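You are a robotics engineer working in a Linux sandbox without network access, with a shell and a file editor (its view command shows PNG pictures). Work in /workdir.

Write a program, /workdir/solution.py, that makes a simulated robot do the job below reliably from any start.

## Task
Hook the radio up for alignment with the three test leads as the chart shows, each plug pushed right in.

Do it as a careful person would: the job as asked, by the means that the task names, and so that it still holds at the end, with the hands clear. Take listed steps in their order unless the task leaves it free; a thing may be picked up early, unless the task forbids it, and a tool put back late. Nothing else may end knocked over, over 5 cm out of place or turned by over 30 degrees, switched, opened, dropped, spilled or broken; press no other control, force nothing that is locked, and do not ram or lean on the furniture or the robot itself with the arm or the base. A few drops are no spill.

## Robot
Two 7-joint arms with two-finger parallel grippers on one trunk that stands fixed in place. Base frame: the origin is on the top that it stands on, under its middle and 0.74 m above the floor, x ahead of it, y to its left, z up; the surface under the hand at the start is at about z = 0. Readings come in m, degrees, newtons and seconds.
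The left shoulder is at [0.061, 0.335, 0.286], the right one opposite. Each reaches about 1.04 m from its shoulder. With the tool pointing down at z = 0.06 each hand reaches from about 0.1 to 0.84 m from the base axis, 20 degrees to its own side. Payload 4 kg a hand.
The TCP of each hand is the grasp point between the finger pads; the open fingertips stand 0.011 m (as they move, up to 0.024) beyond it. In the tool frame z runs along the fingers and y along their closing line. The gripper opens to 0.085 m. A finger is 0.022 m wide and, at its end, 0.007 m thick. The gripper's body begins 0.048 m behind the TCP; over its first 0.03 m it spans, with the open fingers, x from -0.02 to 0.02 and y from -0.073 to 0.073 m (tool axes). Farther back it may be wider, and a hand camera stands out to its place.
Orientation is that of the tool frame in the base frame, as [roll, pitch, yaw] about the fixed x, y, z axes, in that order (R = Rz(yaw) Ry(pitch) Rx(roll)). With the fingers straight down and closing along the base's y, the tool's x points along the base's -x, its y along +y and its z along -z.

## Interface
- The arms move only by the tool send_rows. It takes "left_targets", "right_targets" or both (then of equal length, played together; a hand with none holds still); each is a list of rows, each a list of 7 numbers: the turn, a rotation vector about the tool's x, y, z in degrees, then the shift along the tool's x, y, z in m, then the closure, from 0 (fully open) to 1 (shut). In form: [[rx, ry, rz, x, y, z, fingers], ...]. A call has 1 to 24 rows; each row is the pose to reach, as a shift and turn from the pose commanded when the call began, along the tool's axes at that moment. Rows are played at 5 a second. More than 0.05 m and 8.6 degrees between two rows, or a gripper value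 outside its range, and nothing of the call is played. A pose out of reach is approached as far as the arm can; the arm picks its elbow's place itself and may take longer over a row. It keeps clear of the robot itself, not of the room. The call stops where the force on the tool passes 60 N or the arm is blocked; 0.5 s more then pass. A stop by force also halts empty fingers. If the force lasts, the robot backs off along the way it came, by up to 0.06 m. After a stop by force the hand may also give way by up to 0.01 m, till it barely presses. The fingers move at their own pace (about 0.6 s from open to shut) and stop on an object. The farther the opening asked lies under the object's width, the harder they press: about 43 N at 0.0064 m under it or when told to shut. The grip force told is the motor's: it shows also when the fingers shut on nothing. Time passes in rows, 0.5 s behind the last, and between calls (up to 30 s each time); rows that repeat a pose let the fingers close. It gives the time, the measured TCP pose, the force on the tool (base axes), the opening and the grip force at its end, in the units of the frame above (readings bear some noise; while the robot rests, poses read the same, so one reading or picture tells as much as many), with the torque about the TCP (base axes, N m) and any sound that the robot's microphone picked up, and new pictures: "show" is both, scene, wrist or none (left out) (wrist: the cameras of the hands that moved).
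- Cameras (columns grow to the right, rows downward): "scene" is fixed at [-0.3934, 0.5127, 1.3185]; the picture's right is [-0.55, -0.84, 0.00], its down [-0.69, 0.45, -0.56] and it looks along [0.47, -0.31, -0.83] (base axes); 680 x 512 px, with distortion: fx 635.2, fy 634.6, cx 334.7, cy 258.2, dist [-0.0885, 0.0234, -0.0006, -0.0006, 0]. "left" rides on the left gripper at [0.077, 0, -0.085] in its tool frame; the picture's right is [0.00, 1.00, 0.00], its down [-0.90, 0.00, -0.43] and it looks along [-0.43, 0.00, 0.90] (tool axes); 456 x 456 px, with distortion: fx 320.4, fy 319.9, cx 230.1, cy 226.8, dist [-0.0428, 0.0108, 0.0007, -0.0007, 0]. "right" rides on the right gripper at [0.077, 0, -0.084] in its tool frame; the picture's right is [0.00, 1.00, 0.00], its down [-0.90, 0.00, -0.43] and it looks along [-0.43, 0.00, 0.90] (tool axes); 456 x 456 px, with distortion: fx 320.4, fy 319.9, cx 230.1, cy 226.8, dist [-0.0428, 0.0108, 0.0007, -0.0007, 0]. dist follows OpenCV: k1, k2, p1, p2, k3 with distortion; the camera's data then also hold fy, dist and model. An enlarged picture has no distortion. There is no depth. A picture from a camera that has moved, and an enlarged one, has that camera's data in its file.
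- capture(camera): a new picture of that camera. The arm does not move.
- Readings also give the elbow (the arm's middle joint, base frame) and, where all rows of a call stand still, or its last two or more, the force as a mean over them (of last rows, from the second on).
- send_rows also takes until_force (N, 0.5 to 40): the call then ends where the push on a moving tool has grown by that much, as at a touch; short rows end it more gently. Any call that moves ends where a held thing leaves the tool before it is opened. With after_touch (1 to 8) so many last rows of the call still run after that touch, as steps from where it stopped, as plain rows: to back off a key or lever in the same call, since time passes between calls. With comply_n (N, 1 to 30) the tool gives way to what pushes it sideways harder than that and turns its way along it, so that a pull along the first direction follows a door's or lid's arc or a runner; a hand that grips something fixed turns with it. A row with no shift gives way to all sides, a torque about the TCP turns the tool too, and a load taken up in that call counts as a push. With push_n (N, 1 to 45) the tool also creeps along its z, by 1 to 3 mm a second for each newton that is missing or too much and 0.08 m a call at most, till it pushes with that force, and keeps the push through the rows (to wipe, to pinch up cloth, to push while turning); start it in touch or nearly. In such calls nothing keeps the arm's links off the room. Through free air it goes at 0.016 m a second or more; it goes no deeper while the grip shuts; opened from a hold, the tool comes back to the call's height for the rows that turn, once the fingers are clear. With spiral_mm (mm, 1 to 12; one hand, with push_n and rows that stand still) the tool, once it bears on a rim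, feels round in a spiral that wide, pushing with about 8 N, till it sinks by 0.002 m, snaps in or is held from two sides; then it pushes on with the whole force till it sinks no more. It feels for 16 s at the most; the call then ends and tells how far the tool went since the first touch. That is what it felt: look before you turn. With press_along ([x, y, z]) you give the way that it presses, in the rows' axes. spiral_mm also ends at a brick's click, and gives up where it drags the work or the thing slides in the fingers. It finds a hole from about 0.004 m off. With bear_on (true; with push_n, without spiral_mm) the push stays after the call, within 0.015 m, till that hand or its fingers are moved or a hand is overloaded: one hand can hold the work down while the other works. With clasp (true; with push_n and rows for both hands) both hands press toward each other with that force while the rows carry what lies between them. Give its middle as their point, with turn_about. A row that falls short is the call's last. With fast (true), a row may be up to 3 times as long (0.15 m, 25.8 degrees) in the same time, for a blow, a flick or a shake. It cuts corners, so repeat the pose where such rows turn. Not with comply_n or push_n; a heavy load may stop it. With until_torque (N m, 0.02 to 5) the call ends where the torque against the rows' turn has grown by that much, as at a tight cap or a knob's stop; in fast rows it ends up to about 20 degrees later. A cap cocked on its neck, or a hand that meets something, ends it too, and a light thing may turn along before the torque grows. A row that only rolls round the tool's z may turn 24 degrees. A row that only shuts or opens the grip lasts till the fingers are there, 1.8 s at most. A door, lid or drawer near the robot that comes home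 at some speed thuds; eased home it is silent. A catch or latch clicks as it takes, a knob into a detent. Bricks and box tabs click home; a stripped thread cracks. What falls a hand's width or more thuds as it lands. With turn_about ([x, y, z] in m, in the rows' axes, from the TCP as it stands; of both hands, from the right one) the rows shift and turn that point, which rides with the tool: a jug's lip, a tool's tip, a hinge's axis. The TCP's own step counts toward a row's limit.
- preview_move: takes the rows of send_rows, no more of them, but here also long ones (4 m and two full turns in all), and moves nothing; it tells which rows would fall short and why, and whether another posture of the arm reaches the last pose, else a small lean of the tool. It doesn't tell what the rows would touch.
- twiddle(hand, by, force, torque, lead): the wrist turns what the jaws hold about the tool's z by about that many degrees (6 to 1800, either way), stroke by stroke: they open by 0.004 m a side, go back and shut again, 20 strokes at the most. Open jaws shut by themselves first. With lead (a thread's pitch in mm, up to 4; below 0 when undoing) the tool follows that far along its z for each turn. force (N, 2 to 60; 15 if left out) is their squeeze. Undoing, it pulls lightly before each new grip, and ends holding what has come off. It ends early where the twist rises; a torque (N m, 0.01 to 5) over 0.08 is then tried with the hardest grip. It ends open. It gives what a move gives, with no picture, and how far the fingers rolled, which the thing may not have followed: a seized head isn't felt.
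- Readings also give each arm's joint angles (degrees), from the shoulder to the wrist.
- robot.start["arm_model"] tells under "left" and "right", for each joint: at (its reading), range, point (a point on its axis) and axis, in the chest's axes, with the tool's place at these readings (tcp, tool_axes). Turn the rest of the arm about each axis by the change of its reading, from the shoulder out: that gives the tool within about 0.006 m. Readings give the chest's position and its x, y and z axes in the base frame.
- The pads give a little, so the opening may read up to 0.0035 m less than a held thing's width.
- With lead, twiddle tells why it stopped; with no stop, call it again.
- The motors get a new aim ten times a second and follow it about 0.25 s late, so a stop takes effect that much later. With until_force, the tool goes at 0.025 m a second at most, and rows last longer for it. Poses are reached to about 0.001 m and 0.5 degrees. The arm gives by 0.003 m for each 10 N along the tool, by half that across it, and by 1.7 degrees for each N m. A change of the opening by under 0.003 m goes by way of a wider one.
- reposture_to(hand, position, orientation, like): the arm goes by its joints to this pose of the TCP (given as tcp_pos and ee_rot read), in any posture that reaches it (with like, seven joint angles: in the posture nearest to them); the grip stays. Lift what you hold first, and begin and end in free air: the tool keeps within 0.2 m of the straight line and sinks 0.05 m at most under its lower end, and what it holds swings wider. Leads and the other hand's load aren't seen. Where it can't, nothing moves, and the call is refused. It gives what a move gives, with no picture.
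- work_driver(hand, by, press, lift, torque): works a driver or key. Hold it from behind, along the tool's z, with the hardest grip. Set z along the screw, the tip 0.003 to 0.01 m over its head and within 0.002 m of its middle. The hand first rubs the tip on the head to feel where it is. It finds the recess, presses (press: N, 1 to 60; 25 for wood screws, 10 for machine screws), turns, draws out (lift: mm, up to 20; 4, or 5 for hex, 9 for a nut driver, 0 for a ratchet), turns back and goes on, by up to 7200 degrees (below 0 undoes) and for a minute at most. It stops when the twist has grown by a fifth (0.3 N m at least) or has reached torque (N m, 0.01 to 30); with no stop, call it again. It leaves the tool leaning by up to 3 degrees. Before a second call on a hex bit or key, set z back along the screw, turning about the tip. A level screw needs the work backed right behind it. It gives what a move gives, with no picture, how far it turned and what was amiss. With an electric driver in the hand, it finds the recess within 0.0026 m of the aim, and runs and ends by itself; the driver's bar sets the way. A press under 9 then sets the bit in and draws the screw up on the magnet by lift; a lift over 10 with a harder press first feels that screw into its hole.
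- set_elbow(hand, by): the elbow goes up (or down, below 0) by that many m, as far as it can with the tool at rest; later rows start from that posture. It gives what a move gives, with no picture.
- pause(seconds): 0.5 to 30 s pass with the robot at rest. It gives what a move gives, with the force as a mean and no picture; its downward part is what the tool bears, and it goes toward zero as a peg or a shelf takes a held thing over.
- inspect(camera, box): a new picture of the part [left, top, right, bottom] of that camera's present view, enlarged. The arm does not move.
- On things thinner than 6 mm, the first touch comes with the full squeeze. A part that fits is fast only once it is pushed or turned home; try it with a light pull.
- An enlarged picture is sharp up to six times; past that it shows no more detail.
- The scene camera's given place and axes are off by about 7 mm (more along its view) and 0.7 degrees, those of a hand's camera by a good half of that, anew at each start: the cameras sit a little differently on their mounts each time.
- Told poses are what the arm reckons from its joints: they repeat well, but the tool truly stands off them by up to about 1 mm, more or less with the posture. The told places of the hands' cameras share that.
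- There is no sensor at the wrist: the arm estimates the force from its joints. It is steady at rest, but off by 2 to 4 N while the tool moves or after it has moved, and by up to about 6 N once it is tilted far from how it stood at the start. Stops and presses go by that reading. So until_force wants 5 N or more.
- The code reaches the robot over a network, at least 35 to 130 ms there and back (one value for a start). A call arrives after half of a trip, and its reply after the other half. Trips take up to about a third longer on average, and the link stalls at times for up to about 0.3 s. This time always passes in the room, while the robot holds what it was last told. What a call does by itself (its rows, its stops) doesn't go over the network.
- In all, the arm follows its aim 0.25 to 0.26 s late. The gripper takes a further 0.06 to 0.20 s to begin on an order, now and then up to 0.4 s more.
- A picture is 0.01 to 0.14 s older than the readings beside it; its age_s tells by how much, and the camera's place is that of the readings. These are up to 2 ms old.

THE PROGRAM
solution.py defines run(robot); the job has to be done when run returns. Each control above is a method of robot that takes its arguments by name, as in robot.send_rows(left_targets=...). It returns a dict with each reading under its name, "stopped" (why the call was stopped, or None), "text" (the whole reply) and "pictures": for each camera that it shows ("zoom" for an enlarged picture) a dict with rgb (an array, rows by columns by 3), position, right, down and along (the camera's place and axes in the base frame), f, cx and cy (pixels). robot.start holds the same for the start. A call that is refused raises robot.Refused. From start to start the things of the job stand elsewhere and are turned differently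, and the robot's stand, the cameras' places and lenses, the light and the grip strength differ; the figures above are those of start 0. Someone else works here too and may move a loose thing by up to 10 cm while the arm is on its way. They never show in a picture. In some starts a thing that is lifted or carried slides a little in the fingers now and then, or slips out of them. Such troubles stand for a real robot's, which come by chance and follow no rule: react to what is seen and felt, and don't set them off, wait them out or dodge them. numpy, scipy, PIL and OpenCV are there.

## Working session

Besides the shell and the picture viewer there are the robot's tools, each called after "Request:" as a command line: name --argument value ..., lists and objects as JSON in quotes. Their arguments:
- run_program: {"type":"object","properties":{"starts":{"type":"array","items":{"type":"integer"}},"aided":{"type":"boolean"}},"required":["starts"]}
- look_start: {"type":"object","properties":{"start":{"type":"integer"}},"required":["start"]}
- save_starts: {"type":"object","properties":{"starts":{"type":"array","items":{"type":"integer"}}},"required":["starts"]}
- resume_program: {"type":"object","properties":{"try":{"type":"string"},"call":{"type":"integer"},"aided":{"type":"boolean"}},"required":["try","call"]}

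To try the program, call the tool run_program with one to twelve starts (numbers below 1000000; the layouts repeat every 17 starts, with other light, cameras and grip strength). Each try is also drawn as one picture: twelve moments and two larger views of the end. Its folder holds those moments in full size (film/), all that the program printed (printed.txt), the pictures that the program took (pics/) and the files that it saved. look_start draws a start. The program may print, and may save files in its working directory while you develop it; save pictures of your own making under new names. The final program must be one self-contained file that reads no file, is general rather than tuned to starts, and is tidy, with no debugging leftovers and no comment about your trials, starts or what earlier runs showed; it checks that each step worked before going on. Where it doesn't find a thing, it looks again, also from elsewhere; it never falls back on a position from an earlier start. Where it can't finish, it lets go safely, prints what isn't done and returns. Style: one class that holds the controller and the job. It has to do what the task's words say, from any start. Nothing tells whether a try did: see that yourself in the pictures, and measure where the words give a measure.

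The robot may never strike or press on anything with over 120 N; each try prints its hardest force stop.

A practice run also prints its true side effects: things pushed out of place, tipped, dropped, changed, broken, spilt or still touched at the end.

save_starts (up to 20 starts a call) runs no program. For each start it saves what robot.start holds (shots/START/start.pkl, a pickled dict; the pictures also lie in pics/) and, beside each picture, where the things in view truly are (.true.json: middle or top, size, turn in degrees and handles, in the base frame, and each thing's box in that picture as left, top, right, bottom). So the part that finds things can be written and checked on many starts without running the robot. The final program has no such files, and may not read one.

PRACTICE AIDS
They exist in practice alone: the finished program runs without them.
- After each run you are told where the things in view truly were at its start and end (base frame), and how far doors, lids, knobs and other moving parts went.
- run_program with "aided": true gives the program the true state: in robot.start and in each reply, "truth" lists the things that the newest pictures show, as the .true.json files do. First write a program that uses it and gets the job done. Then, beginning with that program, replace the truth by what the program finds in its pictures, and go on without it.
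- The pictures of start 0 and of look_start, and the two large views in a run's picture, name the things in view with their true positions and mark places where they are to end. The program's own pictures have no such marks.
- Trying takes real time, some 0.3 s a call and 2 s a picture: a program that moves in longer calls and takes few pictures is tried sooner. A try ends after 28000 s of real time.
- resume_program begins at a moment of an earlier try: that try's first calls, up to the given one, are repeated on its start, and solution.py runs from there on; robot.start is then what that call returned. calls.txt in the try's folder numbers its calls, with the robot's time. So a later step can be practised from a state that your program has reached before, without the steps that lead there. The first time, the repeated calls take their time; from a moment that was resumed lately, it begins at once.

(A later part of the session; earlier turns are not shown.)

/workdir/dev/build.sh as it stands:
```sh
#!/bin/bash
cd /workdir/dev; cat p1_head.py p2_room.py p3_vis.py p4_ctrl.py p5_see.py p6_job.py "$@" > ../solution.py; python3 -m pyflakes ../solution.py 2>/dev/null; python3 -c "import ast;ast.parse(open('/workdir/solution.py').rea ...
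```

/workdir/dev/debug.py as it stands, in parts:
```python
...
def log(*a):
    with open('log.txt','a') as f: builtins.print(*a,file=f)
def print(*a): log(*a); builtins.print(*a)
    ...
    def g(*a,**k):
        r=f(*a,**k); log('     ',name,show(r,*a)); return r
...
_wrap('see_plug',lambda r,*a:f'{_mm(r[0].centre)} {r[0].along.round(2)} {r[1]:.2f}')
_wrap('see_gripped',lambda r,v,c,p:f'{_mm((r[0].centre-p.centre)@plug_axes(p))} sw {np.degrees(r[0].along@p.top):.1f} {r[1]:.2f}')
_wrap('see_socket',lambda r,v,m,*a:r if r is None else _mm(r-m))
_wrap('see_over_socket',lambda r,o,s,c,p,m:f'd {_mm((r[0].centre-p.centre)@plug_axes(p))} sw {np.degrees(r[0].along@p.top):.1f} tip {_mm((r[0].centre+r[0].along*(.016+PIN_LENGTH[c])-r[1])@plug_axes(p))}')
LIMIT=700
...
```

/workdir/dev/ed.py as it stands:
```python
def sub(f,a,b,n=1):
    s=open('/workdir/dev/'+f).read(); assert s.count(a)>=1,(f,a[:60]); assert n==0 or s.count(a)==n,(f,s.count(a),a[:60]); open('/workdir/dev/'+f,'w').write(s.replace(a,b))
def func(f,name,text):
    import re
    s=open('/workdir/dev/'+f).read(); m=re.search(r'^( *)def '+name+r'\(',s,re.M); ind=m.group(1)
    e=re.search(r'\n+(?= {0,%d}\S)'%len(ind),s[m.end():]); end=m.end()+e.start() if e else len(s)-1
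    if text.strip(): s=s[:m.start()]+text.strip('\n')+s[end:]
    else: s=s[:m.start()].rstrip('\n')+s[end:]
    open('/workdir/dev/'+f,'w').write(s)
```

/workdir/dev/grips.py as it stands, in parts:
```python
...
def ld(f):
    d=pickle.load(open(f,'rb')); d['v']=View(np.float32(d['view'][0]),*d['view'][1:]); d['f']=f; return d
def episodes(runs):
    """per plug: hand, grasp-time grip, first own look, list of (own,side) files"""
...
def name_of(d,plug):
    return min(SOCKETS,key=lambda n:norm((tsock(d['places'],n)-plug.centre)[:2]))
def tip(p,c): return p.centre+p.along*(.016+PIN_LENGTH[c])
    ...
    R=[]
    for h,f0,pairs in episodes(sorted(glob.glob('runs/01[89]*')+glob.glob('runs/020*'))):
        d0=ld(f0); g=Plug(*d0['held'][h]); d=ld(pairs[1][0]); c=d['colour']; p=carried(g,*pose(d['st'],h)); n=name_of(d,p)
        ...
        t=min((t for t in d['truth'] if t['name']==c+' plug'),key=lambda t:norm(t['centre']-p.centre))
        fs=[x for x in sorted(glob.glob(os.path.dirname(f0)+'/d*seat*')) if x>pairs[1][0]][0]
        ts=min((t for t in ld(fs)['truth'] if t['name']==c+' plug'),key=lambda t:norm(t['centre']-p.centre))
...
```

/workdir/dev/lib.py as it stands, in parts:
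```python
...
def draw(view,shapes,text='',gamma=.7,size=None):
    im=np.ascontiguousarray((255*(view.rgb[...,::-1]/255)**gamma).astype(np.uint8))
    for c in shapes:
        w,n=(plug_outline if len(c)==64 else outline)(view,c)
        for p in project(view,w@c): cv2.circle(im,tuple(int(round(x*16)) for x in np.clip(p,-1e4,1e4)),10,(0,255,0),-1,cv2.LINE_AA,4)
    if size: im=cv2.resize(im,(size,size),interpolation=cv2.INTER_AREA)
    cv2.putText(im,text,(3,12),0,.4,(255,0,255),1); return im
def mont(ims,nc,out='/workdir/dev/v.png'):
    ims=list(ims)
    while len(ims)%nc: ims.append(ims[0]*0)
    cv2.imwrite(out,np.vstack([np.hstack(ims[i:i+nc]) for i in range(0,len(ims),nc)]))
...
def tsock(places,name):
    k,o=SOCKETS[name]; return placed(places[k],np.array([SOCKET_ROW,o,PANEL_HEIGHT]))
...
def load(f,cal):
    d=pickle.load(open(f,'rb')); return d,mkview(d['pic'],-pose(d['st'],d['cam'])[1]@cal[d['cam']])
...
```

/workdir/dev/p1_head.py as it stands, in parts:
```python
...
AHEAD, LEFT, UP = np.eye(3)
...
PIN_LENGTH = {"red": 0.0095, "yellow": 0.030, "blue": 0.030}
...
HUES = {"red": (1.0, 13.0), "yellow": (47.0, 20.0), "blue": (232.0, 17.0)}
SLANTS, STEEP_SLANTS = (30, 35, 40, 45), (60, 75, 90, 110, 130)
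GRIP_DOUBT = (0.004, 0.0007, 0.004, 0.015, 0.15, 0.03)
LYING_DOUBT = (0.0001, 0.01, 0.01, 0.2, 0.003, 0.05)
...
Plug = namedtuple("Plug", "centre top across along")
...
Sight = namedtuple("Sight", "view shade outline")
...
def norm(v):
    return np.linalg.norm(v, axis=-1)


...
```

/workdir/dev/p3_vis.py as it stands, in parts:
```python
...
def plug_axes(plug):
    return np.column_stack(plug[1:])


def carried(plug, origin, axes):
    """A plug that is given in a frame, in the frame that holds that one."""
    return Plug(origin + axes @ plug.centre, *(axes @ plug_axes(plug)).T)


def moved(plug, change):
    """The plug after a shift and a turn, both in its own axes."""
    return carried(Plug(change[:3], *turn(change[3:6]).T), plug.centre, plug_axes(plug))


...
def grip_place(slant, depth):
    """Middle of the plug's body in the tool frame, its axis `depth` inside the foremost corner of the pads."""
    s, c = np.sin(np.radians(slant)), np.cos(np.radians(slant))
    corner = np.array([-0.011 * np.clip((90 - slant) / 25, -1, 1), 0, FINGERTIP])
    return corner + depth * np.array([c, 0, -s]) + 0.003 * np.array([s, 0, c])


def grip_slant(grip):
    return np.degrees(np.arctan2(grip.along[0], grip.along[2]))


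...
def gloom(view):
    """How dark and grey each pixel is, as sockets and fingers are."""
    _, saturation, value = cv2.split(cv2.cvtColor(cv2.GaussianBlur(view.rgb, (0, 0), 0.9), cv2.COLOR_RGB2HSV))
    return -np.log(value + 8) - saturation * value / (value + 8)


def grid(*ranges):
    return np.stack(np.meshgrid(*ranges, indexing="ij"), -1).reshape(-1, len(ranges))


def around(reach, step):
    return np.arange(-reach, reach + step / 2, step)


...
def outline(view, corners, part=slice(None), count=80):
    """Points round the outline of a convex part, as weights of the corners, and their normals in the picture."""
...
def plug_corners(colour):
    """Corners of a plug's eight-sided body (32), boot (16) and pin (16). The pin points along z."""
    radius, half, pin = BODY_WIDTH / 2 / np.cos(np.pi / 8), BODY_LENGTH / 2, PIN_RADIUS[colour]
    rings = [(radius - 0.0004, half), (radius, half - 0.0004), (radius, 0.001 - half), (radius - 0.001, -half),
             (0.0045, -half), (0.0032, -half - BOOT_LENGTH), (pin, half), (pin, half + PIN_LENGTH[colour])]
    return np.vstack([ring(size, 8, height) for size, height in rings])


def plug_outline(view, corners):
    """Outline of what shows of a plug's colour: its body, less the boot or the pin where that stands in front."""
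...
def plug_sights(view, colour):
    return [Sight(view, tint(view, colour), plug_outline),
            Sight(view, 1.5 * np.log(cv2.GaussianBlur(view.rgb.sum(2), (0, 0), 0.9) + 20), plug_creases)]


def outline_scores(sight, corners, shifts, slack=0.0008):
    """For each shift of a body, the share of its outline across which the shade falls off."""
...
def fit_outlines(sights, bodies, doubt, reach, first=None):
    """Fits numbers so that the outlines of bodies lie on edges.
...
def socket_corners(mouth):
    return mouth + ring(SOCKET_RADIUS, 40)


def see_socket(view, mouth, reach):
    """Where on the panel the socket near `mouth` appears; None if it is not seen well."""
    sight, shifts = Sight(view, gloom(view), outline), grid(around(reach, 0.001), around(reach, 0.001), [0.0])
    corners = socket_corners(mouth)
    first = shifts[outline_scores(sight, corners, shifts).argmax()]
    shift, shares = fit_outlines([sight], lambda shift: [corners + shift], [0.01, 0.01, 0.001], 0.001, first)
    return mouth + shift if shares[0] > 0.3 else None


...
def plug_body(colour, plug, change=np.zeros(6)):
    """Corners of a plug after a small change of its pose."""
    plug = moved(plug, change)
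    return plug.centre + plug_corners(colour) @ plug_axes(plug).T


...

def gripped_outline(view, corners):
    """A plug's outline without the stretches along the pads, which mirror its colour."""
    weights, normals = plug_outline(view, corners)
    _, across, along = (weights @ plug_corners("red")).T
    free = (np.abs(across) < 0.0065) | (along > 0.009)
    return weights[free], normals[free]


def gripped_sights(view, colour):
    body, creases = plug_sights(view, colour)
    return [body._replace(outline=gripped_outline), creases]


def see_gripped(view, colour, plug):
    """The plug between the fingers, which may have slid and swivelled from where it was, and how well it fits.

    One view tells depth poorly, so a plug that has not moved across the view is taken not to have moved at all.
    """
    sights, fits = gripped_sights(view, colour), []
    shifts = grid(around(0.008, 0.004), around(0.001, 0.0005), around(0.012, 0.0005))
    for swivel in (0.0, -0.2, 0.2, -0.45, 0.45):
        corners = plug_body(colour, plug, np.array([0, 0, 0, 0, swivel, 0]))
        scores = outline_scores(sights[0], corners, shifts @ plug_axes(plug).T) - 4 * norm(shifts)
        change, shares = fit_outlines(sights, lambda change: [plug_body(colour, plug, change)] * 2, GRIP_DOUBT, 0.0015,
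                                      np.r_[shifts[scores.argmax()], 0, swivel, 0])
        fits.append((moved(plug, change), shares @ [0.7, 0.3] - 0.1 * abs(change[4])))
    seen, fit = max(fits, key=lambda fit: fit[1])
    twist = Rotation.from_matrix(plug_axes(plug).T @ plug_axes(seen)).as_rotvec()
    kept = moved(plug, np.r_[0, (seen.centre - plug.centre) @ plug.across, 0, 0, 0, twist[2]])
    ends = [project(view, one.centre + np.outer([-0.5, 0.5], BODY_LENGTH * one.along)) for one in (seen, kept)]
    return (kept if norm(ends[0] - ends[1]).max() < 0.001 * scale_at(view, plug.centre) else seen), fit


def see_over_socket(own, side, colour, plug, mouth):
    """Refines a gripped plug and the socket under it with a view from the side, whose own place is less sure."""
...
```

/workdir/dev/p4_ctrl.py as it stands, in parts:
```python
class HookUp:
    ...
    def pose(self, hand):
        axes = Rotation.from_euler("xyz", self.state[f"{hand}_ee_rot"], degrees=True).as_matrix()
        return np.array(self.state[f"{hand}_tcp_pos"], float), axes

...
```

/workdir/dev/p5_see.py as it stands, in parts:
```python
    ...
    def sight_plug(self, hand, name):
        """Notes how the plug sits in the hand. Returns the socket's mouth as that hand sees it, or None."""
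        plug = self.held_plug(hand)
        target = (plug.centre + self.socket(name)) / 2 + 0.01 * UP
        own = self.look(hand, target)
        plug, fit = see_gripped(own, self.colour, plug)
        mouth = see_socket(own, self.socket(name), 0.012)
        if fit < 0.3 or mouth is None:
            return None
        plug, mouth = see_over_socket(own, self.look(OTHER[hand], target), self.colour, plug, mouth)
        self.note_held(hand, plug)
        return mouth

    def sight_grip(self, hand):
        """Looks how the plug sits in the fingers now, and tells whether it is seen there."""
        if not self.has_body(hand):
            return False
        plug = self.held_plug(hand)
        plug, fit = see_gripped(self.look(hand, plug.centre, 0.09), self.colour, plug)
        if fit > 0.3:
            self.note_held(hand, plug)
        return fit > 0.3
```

```bash
cd /workdir; cat > dev/g2.py <<'E'
__name__='x'; exec(open('/workdir/dev/grips.py').read())
def data():
    if os.path.exists('/tmp/gd.pkl'): return pickle.load(open('/tmp/gd.pkl','rb'))
    D=[]
    for h,f0,pairs in episodes(sorted(glob.glob('runs/01[89]*')+glob.glob('runs/020*'))):
        d0=ld(f0); g=Plug(*d0['held'][h]); d=ld(pairs[1][0]); c=d['colour']; p=carried(g,*pose(d['st'],h)); n=name_of(d,p)
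        m=see_socket(d['v'],tsock(d['places'],n),.012)
        t=min((t for t in d['truth'] if t['name']==c+' plug'),key=lambda t:norm(t['centre']-p.centre))
        fs=[x for x in sorted(glob.glob(os.path.dirname(f0)+'/d*seat*')) if x>pairs[1][0]]
        ts=min((t for t in ld(fs[0])['truth'] if t['name']==c+' plug'),key=lambda t:norm(t['centre']-p.centre))
        if ts['tilt']>5: ts=min((t for t in ld(fs[1])['truth'] if t['name']==c+' plug'),key=lambda t:norm(t['centre']-p.centre))
        bench=(g.centre-grip_place(grip_slant(g),0))@g.top<.0078
        D.append(dict(h=h,c=c,p=tuple(p),m=m,rel=np.array(t['centre'])-ts['centre'],tc=np.array(t['centre']),ts=np.array(ts['centre']),tilt=t['tilt'],w=d['st'][h+'_width'],bench=bench,own=pairs[1][0],side=pairs[1][1],sock=tsock(d['places'],n)))
    pickle.dump(D,open('/tmp/gd.pkl','wb')); return D
def err(e,p,m):
    c=e['c']; mid=p.centre+p.along*(PIN_LENGTH[c]-.01)/2; home=m+UP*(.016-(PIN_LENGTH[c]-.01)/2)
    x=((mid-home)-e['rel'])@plug_axes(p)*1000; sw=np.degrees(p.top[2])
    return [*x,sw,x[0]+np.radians(sw)*(21+PIN_LENGTH[c]*500),(mid-e['tc'])@p.top*1000,(home-e['ts'])@p.top*1000]
def rep(name,R):
    R=np.array(R); print(name,len(R),'\n mean',R.mean(0),'\n sd  ',R.std(0),'\n min ',R.min(0),'\n max ',R.max(0))
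D=[e for e in data() if e['tilt']<3]
E
cat > dev/t.py <<'E'
exec(open('/workdir/dev/g2.py').read())
def mono(view,colour,plug,rolls,doubt):
    sights, fits = gripped_sights(view, colour), []
    shifts = grid([0.], around(0.003, 0.0005), around(0.012, 0.0005))
    for swivel,roll in product((0.0, -0.2, 0.2),rolls):
        q=moved(plug,np.r_[0,0,0,0,0,roll])
        def body(ch): return plug_body(colour,moved(plug,ch*[1,1,1,1,1,0]),np.r_[0,0,0,0,0,roll+ch[5]])
        scores = outline_scores(sights[0], body(np.r_[0,0,0,0,swivel,0]), shifts @ plug_axes(plug).T) - 4 * norm(shifts)
        change, shares = fit_outlines(sights, lambda ch: [body(ch)] * 2, doubt, 0.0015, np.r_[shifts[scores.argmax()], 0, swivel, 0])
        fits.append((moved(plug, change*[1,1,1,1,1,0]), shares @ [0.7, 0.3] - 0.1 * abs(change[4]),roll+change[5],body(change)))
    return max(fits, key=lambda fit: fit[1])
R=[];R2=[];ims=[]
for e in D:
    v=ld(e['own'])['v']; p0=Plug(*e['p'])
    p,fit,roll,b=mono(v,e['c'],p0,np.radians([0,-11,11,22.5]),(.004,.001,.004,.015,.15,.1)); R.append(err(e,p,e['m'])+[fit,np.degrees(roll),e['w']*1000])
    if abs(R[-1][5])>2.8: print(e['own'],e['c'],np.array(R[-1])); ims.append(draw(v,[b],f'{R[-1][5]:.1f}'))
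rep('mono',R)
for c in HUES: rep(c,[r for r,e in zip(R,D) if e['c']==c])
if ims: mont(ims[:6],3)
E
time python3 dev/t.py
```

```text
runs/019_start40/d059_sight_plug_left.pkl red [-3.77 -0.11  1.98 -2.41 -4.85 -2.84  0.92  0.81 -0.81 14.  ]
runs/019_start61/d044_sight_plug_right.pkl blue [-4.78 -0.5   2.74  2.49 -3.21 -4.47  0.31  0.74  2.48 13.9 ]
runs/020_start102/d221_sight_plug_right.pkl red [-5.68  0.26  2.86  2.12 -4.73 -4.37  1.31  0.72 10.16 14.3 ]
runs/020_start120/d145_sight_plug_left.pkl yellow [-1.91 -0.13  0.25 -3.32 -4.   -3.47 -1.56  0.88 -0.52 13.9 ]
runs/020_start139/d048_sight_plug_right.pkl blue [-5.11 -0.12  1.98 -3.64 -7.4  -2.92  2.2   0.7   0.23 14.  ]
runs/020_start175/d050_sight_plug_right.pkl blue [-4.83 -0.24  2.45  1.51 -3.89 -4.05  0.78  0.76  2.39 14.1 ]
runs/020_start250/d203_sight_plug_right.pkl red [-6.29 -0.82  3.73  1.96 -5.41 -6.59 -0.3   0.67 -8.38 14.5 ]
runs/020_start268/d046_sight_plug_right.pkl blue [-7.78 -0.61  4.11  5.04 -4.62 -6.31  1.48  0.66 46.45 14.  ]
mono 94 
 mean [-0.76 -0.05  0.68  0.69 -0.38 -0.3   0.47  0.8   3.21 14.11] 
 sd   [1.74 0.48 0.86 1.25 1.79 1.51 0.84 0.06 9.7  0.31] 
 min  [ -7.78  -1.28  -1.27  -3.64  -7.4   -6.59  -1.72   0.66 -14.09  13.5 ] 
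 max  [ 2.69  0.91  4.11  5.04  4.08  1.57  2.2   0.93 46.45 14.8 ]
red 32 
 mean [-1.06 -0.16  0.84  0.72 -0.73 -0.39  0.67  0.8   1.18 14.1 ] 
 sd   [1.58 0.46 0.79 1.15 1.65 1.53 0.58 0.05 7.14 0.28] 
 min  [ -6.29  -0.97  -0.26  -2.41  -5.41  -6.59  -0.47   0.67 -14.09  13.7 ] 
 max  [ 0.82  0.7   3.73  3.7   1.16  1.    1.67  0.89 30.69 14.8 ]
yellow 32 
 mean [ 0.2  -0.06  0.25  0.34  0.42  0.25  0.05  0.82  3.62 14.14] 
 sd   [1.14 0.45 0.63 1.01 1.38 0.93 0.95 0.04 9.8  0.34] 
 min  [ -1.91  -0.96  -1.27  -3.32  -4.    -3.47  -1.72   0.73 -11.73  13.5 ] 
 max  [ 2.69  0.91  1.08  2.2   4.08  1.57  1.71  0.91 43.77 14.8 ]
blue 30 
 mean [-1.48  0.08  0.96  1.02 -0.84 -0.79  0.69  0.79  4.93 14.1 ] 
 sd   [ 1.96  0.48  0.96  1.47  2.02  1.76  0.78  0.07 11.44  0.29] 
 min  [-7.78 -1.28 -0.45 -3.64 -7.4  -6.31 -1.31  0.66 -6.62 13.6 ] 
 max  [ 0.15  0.89  4.11  5.04  1.53  1.31  2.2   0.93 46.45 14.8 ]
real	0m18.153s
user	0m17.925s
sys	0m0.511s
```

View /workdir/dev/v.png

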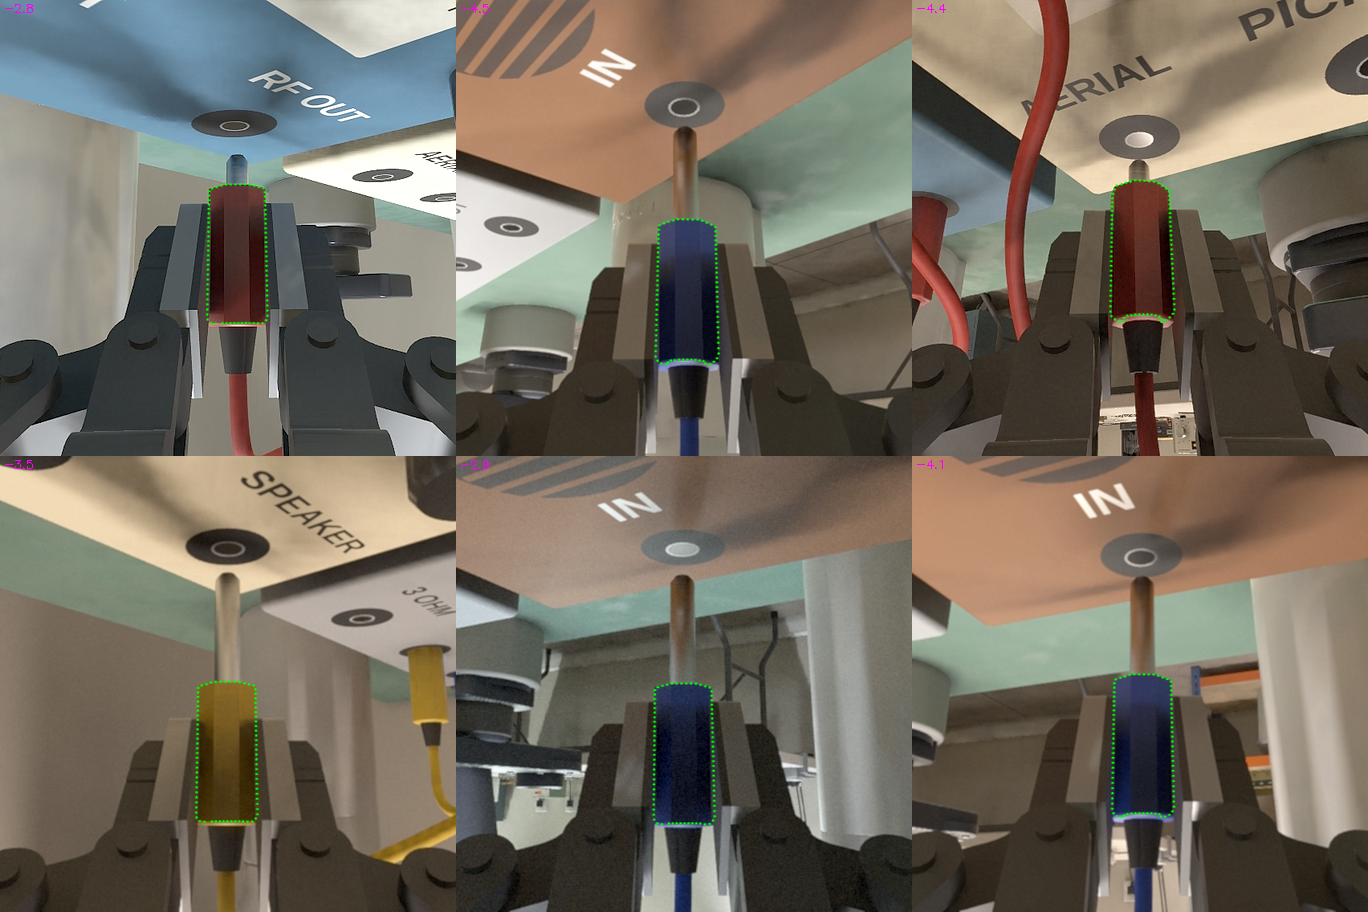

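```bash
cd /workdir; cat > dev/t.py <<'E'
exec(open('/workdir/dev/g2.py').read())
def bright(view): return 1.5 * np.log(cv2.GaussianBlur(view.rgb.sum(2), (0, 0), 0.9) + 20)
def value(view): return np.log(cv2.GaussianBlur(view.rgb, (0, 0), 0.9).max(2) + 8)
def front_outline(view, corners):
    weights, normals = plug_outline(view, corners)
    free = (weights @ plug_corners("red"))[:, 2] > 0.009
    return weights[free], normals[free]
def boot_outline(view, corners):
    weights, normals = outline(view, corners, slice(32, 48), 80)
    rim = weights[:, 32:40].sum(1) > 0.999
    return weights[rim], -normals[rim]
def S0(view,c): return gripped_sights(view,c)
def S1(view,c):
    b,cr=plug_sights(view,c); return [b._replace(outline=front_outline),cr,Sight(view,value(view)+b.shade/2,boot_outline)]
def mono(S,view,colour,plug,rolls,doubt):
    sights, fits = S(view, colour), []
    shifts = grid([0.], around(0.003, 0.0005), around(0.012, 0.0005))
    for swivel,roll in product((0.0, -0.15, 0.15),rolls):
        def body(ch): return plug_body(colour,moved(plug,ch*[1,1,1,1,1,0]),np.r_[0,0,0,0,0,roll+ch[5]])
        scores = sum(outline_scores(s, body(np.r_[0,0,0,0,swivel,0]), shifts @ plug_axes(plug).T) for s in sights[::2]) - 4 * norm(shifts)
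        change, shares = fit_outlines(sights, lambda ch: [body(ch)] * len(sights), doubt, 0.0015, np.r_[shifts[scores.argmax()], 0, swivel, 0])
        fits.append((moved(plug, change*[1,1,1,1,1,0]), shares.mean() - 0.1 * abs(change[4]),roll+change[5],body(change),shares))
    return max(fits, key=lambda fit: fit[1])
for name,S,top in (('S0 tight',S0,.0002),('S1 free',S1,.004),('S1 .5',S1,.0005),('S1 tight',S1,.0002)):
    R=[]
    for e in D:
        v=ld(e['own'])['v']; p0=Plug(*e['p'])
        if not e['bench']: p0=moved(p0,np.array([.0015,0,-.001,0,0,0]))
        p,fit,roll,b,sh=mono(S,v,e['c'],p0,np.radians([0,-11,11,22.5]),(top,.001,.004,.015,.15,.1)); R.append(err(e,p,e['m'])+[*sh])
    rep(name,R); print(np.sort(np.array(R)[:,4])[[0,1,2,3,-4,-3,-2,-1]],[np.mean([r[5] for r,e in zip(R,D) if e['c']==c]).round(2) for c in HUES])
E
time python3 dev/t.py
```

```text
S0 tight 94 
 mean [-0.47 -0.04  0.58  0.74 -0.05 -0.    0.46  0.79  0.76] 
 sd   [1.04 0.47 0.6  1.59 1.39 0.81 0.84 0.08 0.12] 
 min  [-3.95 -1.18 -1.21 -7.12 -5.33 -2.69 -1.72  0.57  0.39] 
 max  [2.77 0.91 2.36 3.76 3.91 1.64 2.26 0.94 0.98]
[-5.33 -4.08 -4.   -3.79  1.98  3.09  3.66  3.91] [np.float64(-0.19), np.float64(0.12), np.float64(0.07)]
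S1 free 94 
 mean [-0.68 -0.05  0.69  1.12 -0.05 -0.21  0.47  0.82  0.77  0.95] 
 sd   [0.99 0.48 0.63 1.37 1.1  0.66 0.84 0.08 0.13 0.05] 
 min  [-2.91 -1.22 -1.15 -4.69 -3.42 -1.67 -1.7   0.54  0.4   0.64] 
 max  [2.58 0.98 2.01 3.16 3.92 2.   2.21 0.96 0.99 0.99]
[-3.42 -3.07 -2.17 -1.93  1.88  2.18  3.42  3.92] [np.float64(-0.34), np.float64(-0.19), np.float64(-0.08)]
S1 .5 94 
 mean [-0.55 -0.04  0.61  0.73 -0.15 -0.09  0.47  0.81  0.77  0.94] 
 sd   [0.96 0.48 0.59 1.62 1.25 0.72 0.84 0.08 0.13 0.11] 
 min  [-3.36 -1.1  -1.24 -6.99 -5.53 -2.33 -1.68  0.53  0.38  0.02] 
 max  [2.29 1.01 1.79 5.12 3.71 1.36 2.18 0.96 0.99 0.99]
[-5.53 -5.2  -2.51 -2.34  1.59  2.12  3.    3.71] [np.float64(-0.24), np.float64(-0.04), np.float64(0.02)]
S1 tight 94 
 mean [-0.5  -0.04  0.58  0.73 -0.1  -0.04  0.47  0.81  0.76  0.93] 
 sd   [1.01 0.48 0.59 1.83 1.31 0.83 0.84 0.08 0.12 0.11] 
 min  [-4.02 -1.2  -1.31 -9.55 -7.67 -3.17 -1.67  0.52  0.43  0.  ] 
 max  [2.77 0.97 1.71 6.45 5.96 1.58 2.27 0.96 0.98 1.  ]
[-7.67 -2.96 -1.92 -1.71  1.44  1.5   2.1   5.96] [np.float64(-0.23), np.float64(0.03), np.float64(0.1)]
real	1m59.481s
user	1m43.459s
sys	0m1.729s
```

```bash
cd /workdir; sed -i '/^for name,S,top/,$d' dev/t.py; cp dev/t.py dev/g3.py; cat >> dev/t.py <<'E'
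def sock(view, mouth, z):
    sight, shifts = Sight(view, gloom(view), outline), grid(around(.012, 0.001), around(.012, 0.001), [0.0])
    corners = socket_corners(mouth)
    first = shifts[outline_scores(sight, corners, shifts).argmax()]
    shift, shares = fit_outlines([sight], lambda shift: [corners + shift], [0.01, 0.01, z], 0.001, first)
    return mouth+shift
P=[];ims=[]
for e in D:
    v=e['v']=ld(e['own'])['v']; p0=Plug(*e['p'])
    p,fit,roll,b,sh=mono(S1,v,e['c'],p0,np.radians([0,-11,11,22.5]),(.004,.001,.004,.015,.15,.1)); P.append((p,roll)); r=np.array(err(e,p,e['m']))
    if abs(r[4])>2 or abs(r[3]-1)>2.2: print(e['own'][5:22],e['c'],e['tilt'],r,round(np.degrees(roll)),e['w'],sh)
for z in (.001,.0003,.00015,.00005):
    rep(z,[err(e,p,sock(e['v'],e['sock'],z)) for e,(p,_) in zip(D,P)])
R=[]
for e,(p,roll) in zip(D,P):
    q,m=see_over_socket(e['v'],ld(e['side'])['v'],e['c'],moved(p,np.r_[0,0,0,0,0,roll]),e['m']); R.append(err(e,moved(q,np.r_[0,0,0,0,0,-roll]),m))
rep('stereo',R)
print(sorted((round(e['w']*1e4),abs(int((np.degrees(r)+22.5)%45-22.5))) for e,(p,r) in zip(D,P) if not .0138<e['w']<.01405))
E
time python3 dev/t.py
```

```text
019_start19/d201_ yellow 0 [ 2.14 -0.54 -1.02  2.83  3.92  1.   -1.14] 0 0.014 [0.79 0.81 0.97]
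020_start120/d145 yellow 0 [ 0.78  0.01 -0.66 -4.69 -2.17 -0.77 -1.55] 43 0.0139 [0.87 0.85 0.98]
020_start139/d048 blue 0 [-1.24 -0.29  0.92 -2.91 -3.07  0.97  2.21] 1 0.014 [0.74 0.48 0.97]
020_start175/d129 red 1 [ 0.27  0.55 -0.18 -1.24 -0.29  0.3   0.03] 0 0.0141 [0.8  0.79 0.99]
020_start194/d208 yellow 1 [ 2.58 -0.37 -0.77  1.34  3.42  2.   -0.58] 2 0.0141 [0.81 0.84 0.96]
020_start286/d141 yellow 1 [ 0.16 -0.02  0.03 -3.17 -1.83 -0.45 -0.61] 1 0.014 [0.9  0.69 0.97]
020_start83/d047_ blue 0 [-1.3   0.14  0.03 -3.37 -3.42  0.7   2.01] 43 0.014 [0.67 0.51 0.64]
020_start83/d069_ blue 1 [-0.96 -0.41  0.48  3.57  1.29 -0.26  0.7 ] -2 0.014 [0.91 0.97 0.96]
020_start83/d154_ yellow 1 [0.24 0.13 0.54 3.09 2.18 0.78 0.54] -1 0.014 [0.85 0.78 0.99]
0.001 94 
 mean [-0.73 -0.05  0.71  1.22 -0.04 -0.26  0.47] 
 sd   [1.01 0.48 0.64 1.42 1.1  0.69 0.84] 
 min  [-2.91 -1.22 -1.15 -4.69 -3.42 -1.67 -1.7 ] 
 max  [2.58 0.98 2.01 3.57 3.92 2.   2.21]
0.0003 94 
 mean [-0.6  -0.05  0.62  1.22  0.09 -0.26  0.34] 
 sd   [0.82 0.47 0.47 1.42 0.99 0.69 0.72] 
 min  [-2.26 -1.23 -0.66 -4.69 -3.53 -1.67 -1.5 ] 
 max  [2.01 0.98 1.5  3.57 2.85 2.   2.12]
0.00015 94 
 mean [-0.5  -0.04  0.56  1.22  0.19 -0.26  0.24] 
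 sd   [0.79 0.47 0.42 1.42 1.   0.69 0.78] 
 min  [-2.25 -1.23 -0.54 -4.69 -3.66 -1.67 -1.38] 
 max  [1.49 0.99 1.59 3.57 2.27 2.   2.25]
5e-05 94 
 mean [-0.44 -0.04  0.52  1.22  0.26 -0.26  0.18] 
 sd   [0.85 0.47 0.45 1.42 1.07 0.69 0.89] 
 min  [-2.39 -1.23 -0.55 -4.69 -3.77 -1.67 -1.63] 
 max  [1.59 0.99 1.67 3.57 2.35 2.   2.36]
stereo 94 
 mean [-0.03 -0.02  0.38  0.03 -0.01  0.41  0.44] 
 sd   [0.58 0.48 0.34 0.45 0.56 0.72 0.72] 
 min  [-2.47 -1.25 -0.29 -0.83 -1.4  -2.32 -2.25] 
 max  [1.33 1.1  1.3  2.38 1.49 1.8  2.43]
[(135, 0), (136, 0), (137, 0), (141, 0), (141, 0), (141, 0), (141, 1), (141, 1), (141, 1), (141, 2), (141, 3), (143, 6), (143, 7), (143, 9), (143, 9), (143, 9), (144, 3), (144, 6), (144, 9), (145, 9), (145, 9), (147, 9), (147, 10), (147, 14), (148, 11), (148, 11), (148, 11), (148, 12), (148, 13), (148, 14), (148, 15), (148, 15), (148, 18), (148, 20)]
real	0m48.772s
user	0m39.453s
sys	0m3.685s
```

```bash
cd /workdir/dev; python3 - <<'E'
from ed import *
func('p3_vis.py','gripped_outline','''
def front_outline(view, corners):
    """The outline of a plug's front end. Farther back, the pads mirror its colour."""
    weights, normals = plug_outline(view, corners)
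    front = (weights @ plug_corners("red"))[:, 2] > 0.009
    return weights[front], normals[front]


def boot_outline(view, corners):
    """The edge between a plug's rear face and its black boot."""
    weights, normals = outline(view, corners, slice(32, 48))
    rim = weights[:, 32:40].sum(1) > 0.999
    return weights[rim], -normals[rim]
''')
func('p3_vis.py','gripped_sights','''
def gripped_sights(view, colour):
    body, creases = plug_sights(view, colour)
    light = np.log(cv2.GaussianBlur(view.rgb, (0, 0), 0.9).max(2) + 8)
    return [body._replace(outline=front_outline), Sight(view, light + body.shade / 2, boot_outline), creases]
''')
func('p3_vis.py','see_gripped','''
def see_gripped(view, colour, plug):
    """The plug between the fingers, which may have slid and swivelled, the roll of its flats, and how well it fits."""
    def body(change, roll):
        return plug_body(colour, moved(plug, change * NO_ROLL), np.r_[np.zeros(5), roll + change[5]])

    sights, fits = gripped_sights(view, colour), []
    shifts = grid(around(0.005, 0.005), around(0.003, 0.0005), around(0.012, 0.0005))
    for swivel, roll in [*product((0.0, -0.15, 0.15), (0.0, -0.25, 0.25)), (-0.4, 0.0), (0.4, 0.0)]:
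        corners = body(np.array([0, 0, 0, 0, swivel, 0]), roll)
        scores = sum(outline_scores(sight, corners, shifts @ plug_axes(plug).T) for sight in sights[:2])
        change, shares = fit_outlines(sights, lambda change: [body(change, roll)] * 3, GRIP_DOUBT, 0.0015,
                                      np.r_[shifts[np.argmax(scores - 8 * norm(shifts))], 0, swivel, 0])
        fits.append((moved(plug, change * NO_ROLL), roll + change[5], shares.mean() - 0.1 * abs(change[4])))
    return max(fits, key=lambda fit: fit[2])
''')
func('p3_vis.py','see_over_socket','''
def see_over_socket(own, side, colour, plug, roll, mouth):
    """Refines a gripped plug and the socket under it with a view from the side, whose own place is less sure.

    The cable often hangs in the way of that view, so it counts only where it is clear and nearly agrees.
    """
    def bodies(numbers):
        body = plug_body(colour, moved(plug, numbers[:6] * NO_ROLL), np.r_[np.zeros(5), roll + numbers[5]])
        shapes = [body] * 3 + [socket_corners(mouth + numbers[6:9])]
        return shapes + [corners + numbers[9:] for corners in shapes]

    sights = [sight for view in (own, side)
              for sight in (*gripped_sights(view, colour), Sight(view, gloom(view), outline))]
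    shifts = grid(around(0.009, 0.0005), around(0.009, 0.0005), [0.0]) @ side.axes.T
    shift = shifts[np.argmax(outline_scores(sights[-1], socket_corners(mouth), shifts) - 25 * norm(shifts))]
    numbers, shares = fit_outlines(sights, bodies, [*GRIP_DOUBT, 0.003, 0.003, 0.001, 0.003, 0.003, 0.003], 0.002,
                                   np.r_[np.zeros(9), shift])
    agrees = norm(numbers[:3]) < 0.003 and abs(numbers[4]) < 0.1 and norm(numbers[6:9]) < 0.003
    clear = shares[4] > 0.3 and shares[7] > 0.3
    return (moved(plug, numbers[:6] * NO_ROLL), mouth + numbers[6:9]) if agrees and clear else (plug, mouth)
''')
sub('p3_vis.py','[0.01, 0.01, 0.001], 0.001, first)','[0.01, 0.01, 0.0002], 0.001, first)')
sub('p1_head.py','GRIP_DOUBT = (0.004, 0.0007, 0.004, 0.015, 0.15, 0.03)','NO_ROLL = np.array([1, 1, 1, 1, 1, 0])\nGRIP_DOUBT = (0.004, 0.001, 0.004, 0.015, 0.15, 0.1)')
sub('p5_see.py','plug, fit = see_gripped(own,','plug, roll, fit = see_gripped(own,')
sub('p5_see.py','self.colour, plug, mouth)','self.colour, plug, roll, mouth)')
sub('p5_see.py','plug, fit = see_gripped(self.look','plug, _, fit = see_gripped(self.look')
sub('debug.py',"{np.degrees(r[0].along@p.top):.1f} {r[1]:.2f}')","{np.degrees(r[0].along@p.top):.1f} {r[2]:.2f}')")
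sub('debug.py','lambda r,o,s,c,p,m','lambda r,o,s,c,p,_,m')
E
cd ..; cat > dev/t.py <<'E'
__name__='x'; exec(open('/workdir/dev/grips.py').read())
F=fit_outlines; L=[]
def fit_outlines(*a):
    r=F(*a); L[:]=r; return r
runs=sorted(glob.glob('runs/01[89]*')+glob.glob('runs/02[01]*'))[int(sys.argv[1])::2]
out=[]
for h,f0,pairs in episodes(runs):
    g=Plug(*ld(f0)['held'][h])
    for a,b in pairs[:2]:
        d=ld(a); c=d['colour']; p0=carried(g,*pose(d['st'],h)); m=see_socket(d['v'],tsock(d['places'],name_of(d,p0)),.012)
        if m is None: continue
        p,roll,fit=see_gripped(d['v'],c,p0); q,m2=see_over_socket(d['v'],ld(b)['v'],c,p,roll,m); n,sh=L
        q=moved(p,n[:6]*NO_ROLL)
        out.append((a,c,fit,n,sh,m2 is not m,[np.r_[(x.centre-p0.centre)@plug_axes(p0)*1000,np.degrees(x.along@p0.top)] for x in (p,q)],((tip(q,c)-tip(p,c)-n[6:9])@p.top)*1000))
pickle.dump(out,open(f'/tmp/o{sys.argv[1]}.pkl','wb'))
E
export OMP_NUM_THREADS=1 OPENBLAS_NUM_THREADS=1; time (python3 dev/t.py 0 & python3 dev/t.py 1; wait); cat > dev/t3.py <<'E'
import pickle,numpy as np
np.set_printoptions(suppress=True,precision=1,linewidth=200)
O=sum((pickle.load(open(f'/tmp/o{i}.pkl','rb')) for i in (0,1)),[])
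print(len(O),sum(o[5] for o in O),'fit',np.percentile([o[2] for o in O],[0,1,5,50])*100,'tipchange',np.percentile([o[7] for o in O if o[5]],[0,1,5,50,95,99,100]))
for a,c,fit,n,sh,ok,(p,q),t in O:
    if not ok or abs(t)>2.5: print(a[5:22],c[0],ok,int(fit*100),(sh[4:]*100).astype(int),p[[0,2,3]],q[[0,2,3]],round(t,1))
print('moved in grip')
for a,c,fit,n,sh,ok,(p,q),t in O[1::2]:
    if ok and (abs(q[3])>6 or abs(q[2]+.5)>3): print(a[5:22],c[0],q)
E
python3 dev/t3.py
```

```text
332 310 fit [61.2 70.7 76.4 85.6] tipchange [-3.6 -1.8 -1.4 -0.3  1.5  3.1  3.8]
018_start28/d048_ b False 84 [24 94 11 58] [-1.1  0.9  3.6] [0.4 0.2 0.5] -1.4
018_start28/d141_ y False 87 [ 1 34 25 19] [-0.5  0.6  1.7] [-1.4  0.9  2.9] -1.0
019_start40/d056_ r True 82 [77 90  7 69] [-0.4  0.4 -2.1] [1.1 0.2 2.4] 3.1
019_start40/d059_ r False 76 [77 92 12 90] [-0.5  0.4 -4. ] [1.6 0.1 2.2] 4.2
020_start120/d142 y True 88 [90 29 15 62] [1.8 4.  1.1] [0.5 3.7 6.7] 2.6
020_start157/d207 y False 89 [ 3 31  8 18] [-0.3 -0.5  1.6] [-0.9 -0.3  3.4] 0.7
020_start194/d124 b True 79 [48 26 13 96] [ 0.7 -0.4  0.5] [ 2.2 -0.9 -5.1] -3.6
020_start194/d204 y False 90 [19 95 34 67] [0.9 0.  2. ] [0.7 0.  1.4] -0.3
020_start83/d047_ b False 61 [86 95 57 90] [ 1.5 -0.4 -2.2] [ 2.1 -0.9  7. ] 6.8
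020_start83/d151_ y False 88 [91 60 46 17] [0.3 0.2 2.2] [-5.1  0.8 -0.1] -7.8
021_start2005/d13 y False 90 [ 3 34  9 15] [ 0.4  0.2 -1.1] [ 0.4  0.1 -1.8] -0.8
021_start4015/d04 b True 73 [54 10 21 97] [ 0.9 -0.3  0.1] [ 1.9 -0.5  4.1] 3.4
021_start4015/d04 b False 69 [16 91 23 80] [ 1.5 -0.4  2.3] [ 1.4 -0.4  2.2] -0.7
021_start4015/d12 r False 86 [ 5 10 41 63] [-0.2  1.5  2.3] [-0.4  1.4  1.2] -2.1
021_start9011/d13 y True 87 [51  6  3 63] [ 0.8 -0.4 -0.1] [ 1.6 -0.7 -4.1] -3.0
019_start61/d212_ r False 87 [29  9 23 94] [-0.9 -0.1  3.5] [ 0.1 -0.5  2. ] -0.4
020_start102/d042 b False 79 [31 85  9 22] [ 1.1 -0.2  3.9] [ 2.1 -0.7  1.7] -1.8
020_start102/d142 y False 86 [ 2 29 10 14] [-1.   0.1  6.6] [-1.8  0.4  7.8] -0.6
020_start102/d221 r False 84 [26 31  9 88] [ 3.9 -1.9 -1.9] [ 4.9 -2.3 -3.4] -0.2
020_start250/d043 b False 77 [20  0 23 97] [-0.8  0.2  2.8] [-1.4  0.4  3.1] -1.5
020_start286/d193 r False 86 [10  0 44 85] [-0.4  0.3  3.2] [-0.7  0.4  3. ] -1.3
020_start286/d196 r False 84 [10 92  9 62] [-0.9  0.7  4.6] [0.3 0.2 1.8] 0.4
021_start1001/d04 b True 72 [37 49  8 95] [ 1.2  1.3 -2.5] [2.8 0.9 2.4] 3.8
021_start1001/d22 r False 77 [19 24 20 94] [-0.1 -0.2  1.9] [-0.1 -0.2  1.2] -0.4
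021_start12030/d1 y False 88 [ 2 42 27 13] [0.4 0.4 4.5] [0.2 0.5 4.7] -1.2
021_start3024/d04 b False 77 [24 95  8 62] [2.  0.2 1.3] [1.5 0.3 1.5] -0.7
021_start500004/d r False 86 [25 58 17 75] [ 1.5 -1.  -0.1] [ 3.1 -1.6 -2.6] 0.2
021_start6010/d04 b False 79 [26 71  7 94] [0.2 0.5 2.1] [0.6 0.3 0.5] -1.2
021_start6010/d11 y True 87 [46 12 12 96] [-0.3 -0.   1.2] [-1.3  0.5  4.5] 2.7
021_start8017/d04 b True 79 [36  8  5 71] [-0.2 -0.4  1.4] [-1.   0.1  6.2] 3.4
moved in grip
020_start120/d043 b [ 0.8  0.2 -0.2  7. ]
020_start120/d145 y [ 1.5 -0.2  3.9  4.9]
021_start2005/d04 b [1.3 0.2 2.9 1.2]
020_start102/d145 y [-1.3  0.3  0.   7.1]
020_start139/d123 r [0.7 0.1 2.6 4.5]
020_start175/d050 b [ 0.   0.1 -0.5  6.2]
020_start286/d141 y [ 0.5 -0.6  3.3  2.9]
real	1m32.514s
user	2m20.738s
sys	0m6.319s
```

```bash
cd /workdir; cat > dev/t3.py <<'E'
import pickle,numpy as np
np.set_printoptions(suppress=True,precision=1,linewidth=200)
O=sum((pickle.load(open(f'/tmp/o{i}.pkl','rb')) for i in (0,1)),[])
L={'red':25.5,'blue':46,'yellow':46}
tp=lambda x,c:x[0]+np.radians(x[3])*L[c]
good=lambda o:o[4][4]>.6 and o[4][5]>.6 and o[4][7]>.5
R=[]
for a,b in zip(O[::2],O[1::2]):
    for o,r in ((a,b),(b,a)):
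        if good(r): R.append([*o[4][[4,5,7]],tp(o[6][0],o[1])-tp(r[6][1],o[1]),tp(o[6][1],o[1])-tp(r[6][1],o[1])])
R=np.array(R); print(len(R),np.mean([good(o) for o in O]))
for name,k in (('all',R[:,0]>-1),('sum>1.3',R[:,:2].sum(1)>1.3),('1-1.3',(abs(R[:,:2].sum(1)-1.15)<.15)),('.7-1',abs(R[:,:2].sum(1)-.85)<.15),('<.7',R[:,:2].sum(1)<.7)):
    k=k&(R[:,2]>.4); print(name,k.sum(),'mono',np.percentile(R[k,3],[0,2,16,50,84,98,100]),'stereo',np.percentile(R[k,4],[0,2,16,50,84,98,100]))
print(np.mean([o[4][4]+o[4][5]>1 and o[4][7]>.4 for o in O]))
E
python3 dev/t3.py
```

```text
147 0.4427710843373494
all 146 mono [-7.1 -2.3 -0.5  0.1  0.6  1.2  2. ] stereo [-3.1 -0.9 -0.2 -0.   0.2  0.4  0.8]
sum>1.3 127 mono [-7.1 -3.  -0.5  0.2  0.6  1.3  2. ] stereo [-0.8 -0.4 -0.1  0.   0.1  0.4  0.8]
1-1.3 13 mono [-0.5 -0.5 -0.4 -0.2  0.4  0.7  0.8] stereo [-1.2 -1.  -0.3 -0.   0.2  0.3  0.3]
.7-1 4 mono [-0.7 -0.6 -0.5 -0.3 -0.2 -0.1 -0.1] stereo [-3.1 -3.  -2.2 -0.6  0.1  0.2  0.2]
<.7 2 mono [-0.5 -0.5 -0.3  0.   0.4  0.6  0.6] stereo [-0.6 -0.5 -0.4 -0.1  0.1  0.3  0.3]
0.7620481927710844
```

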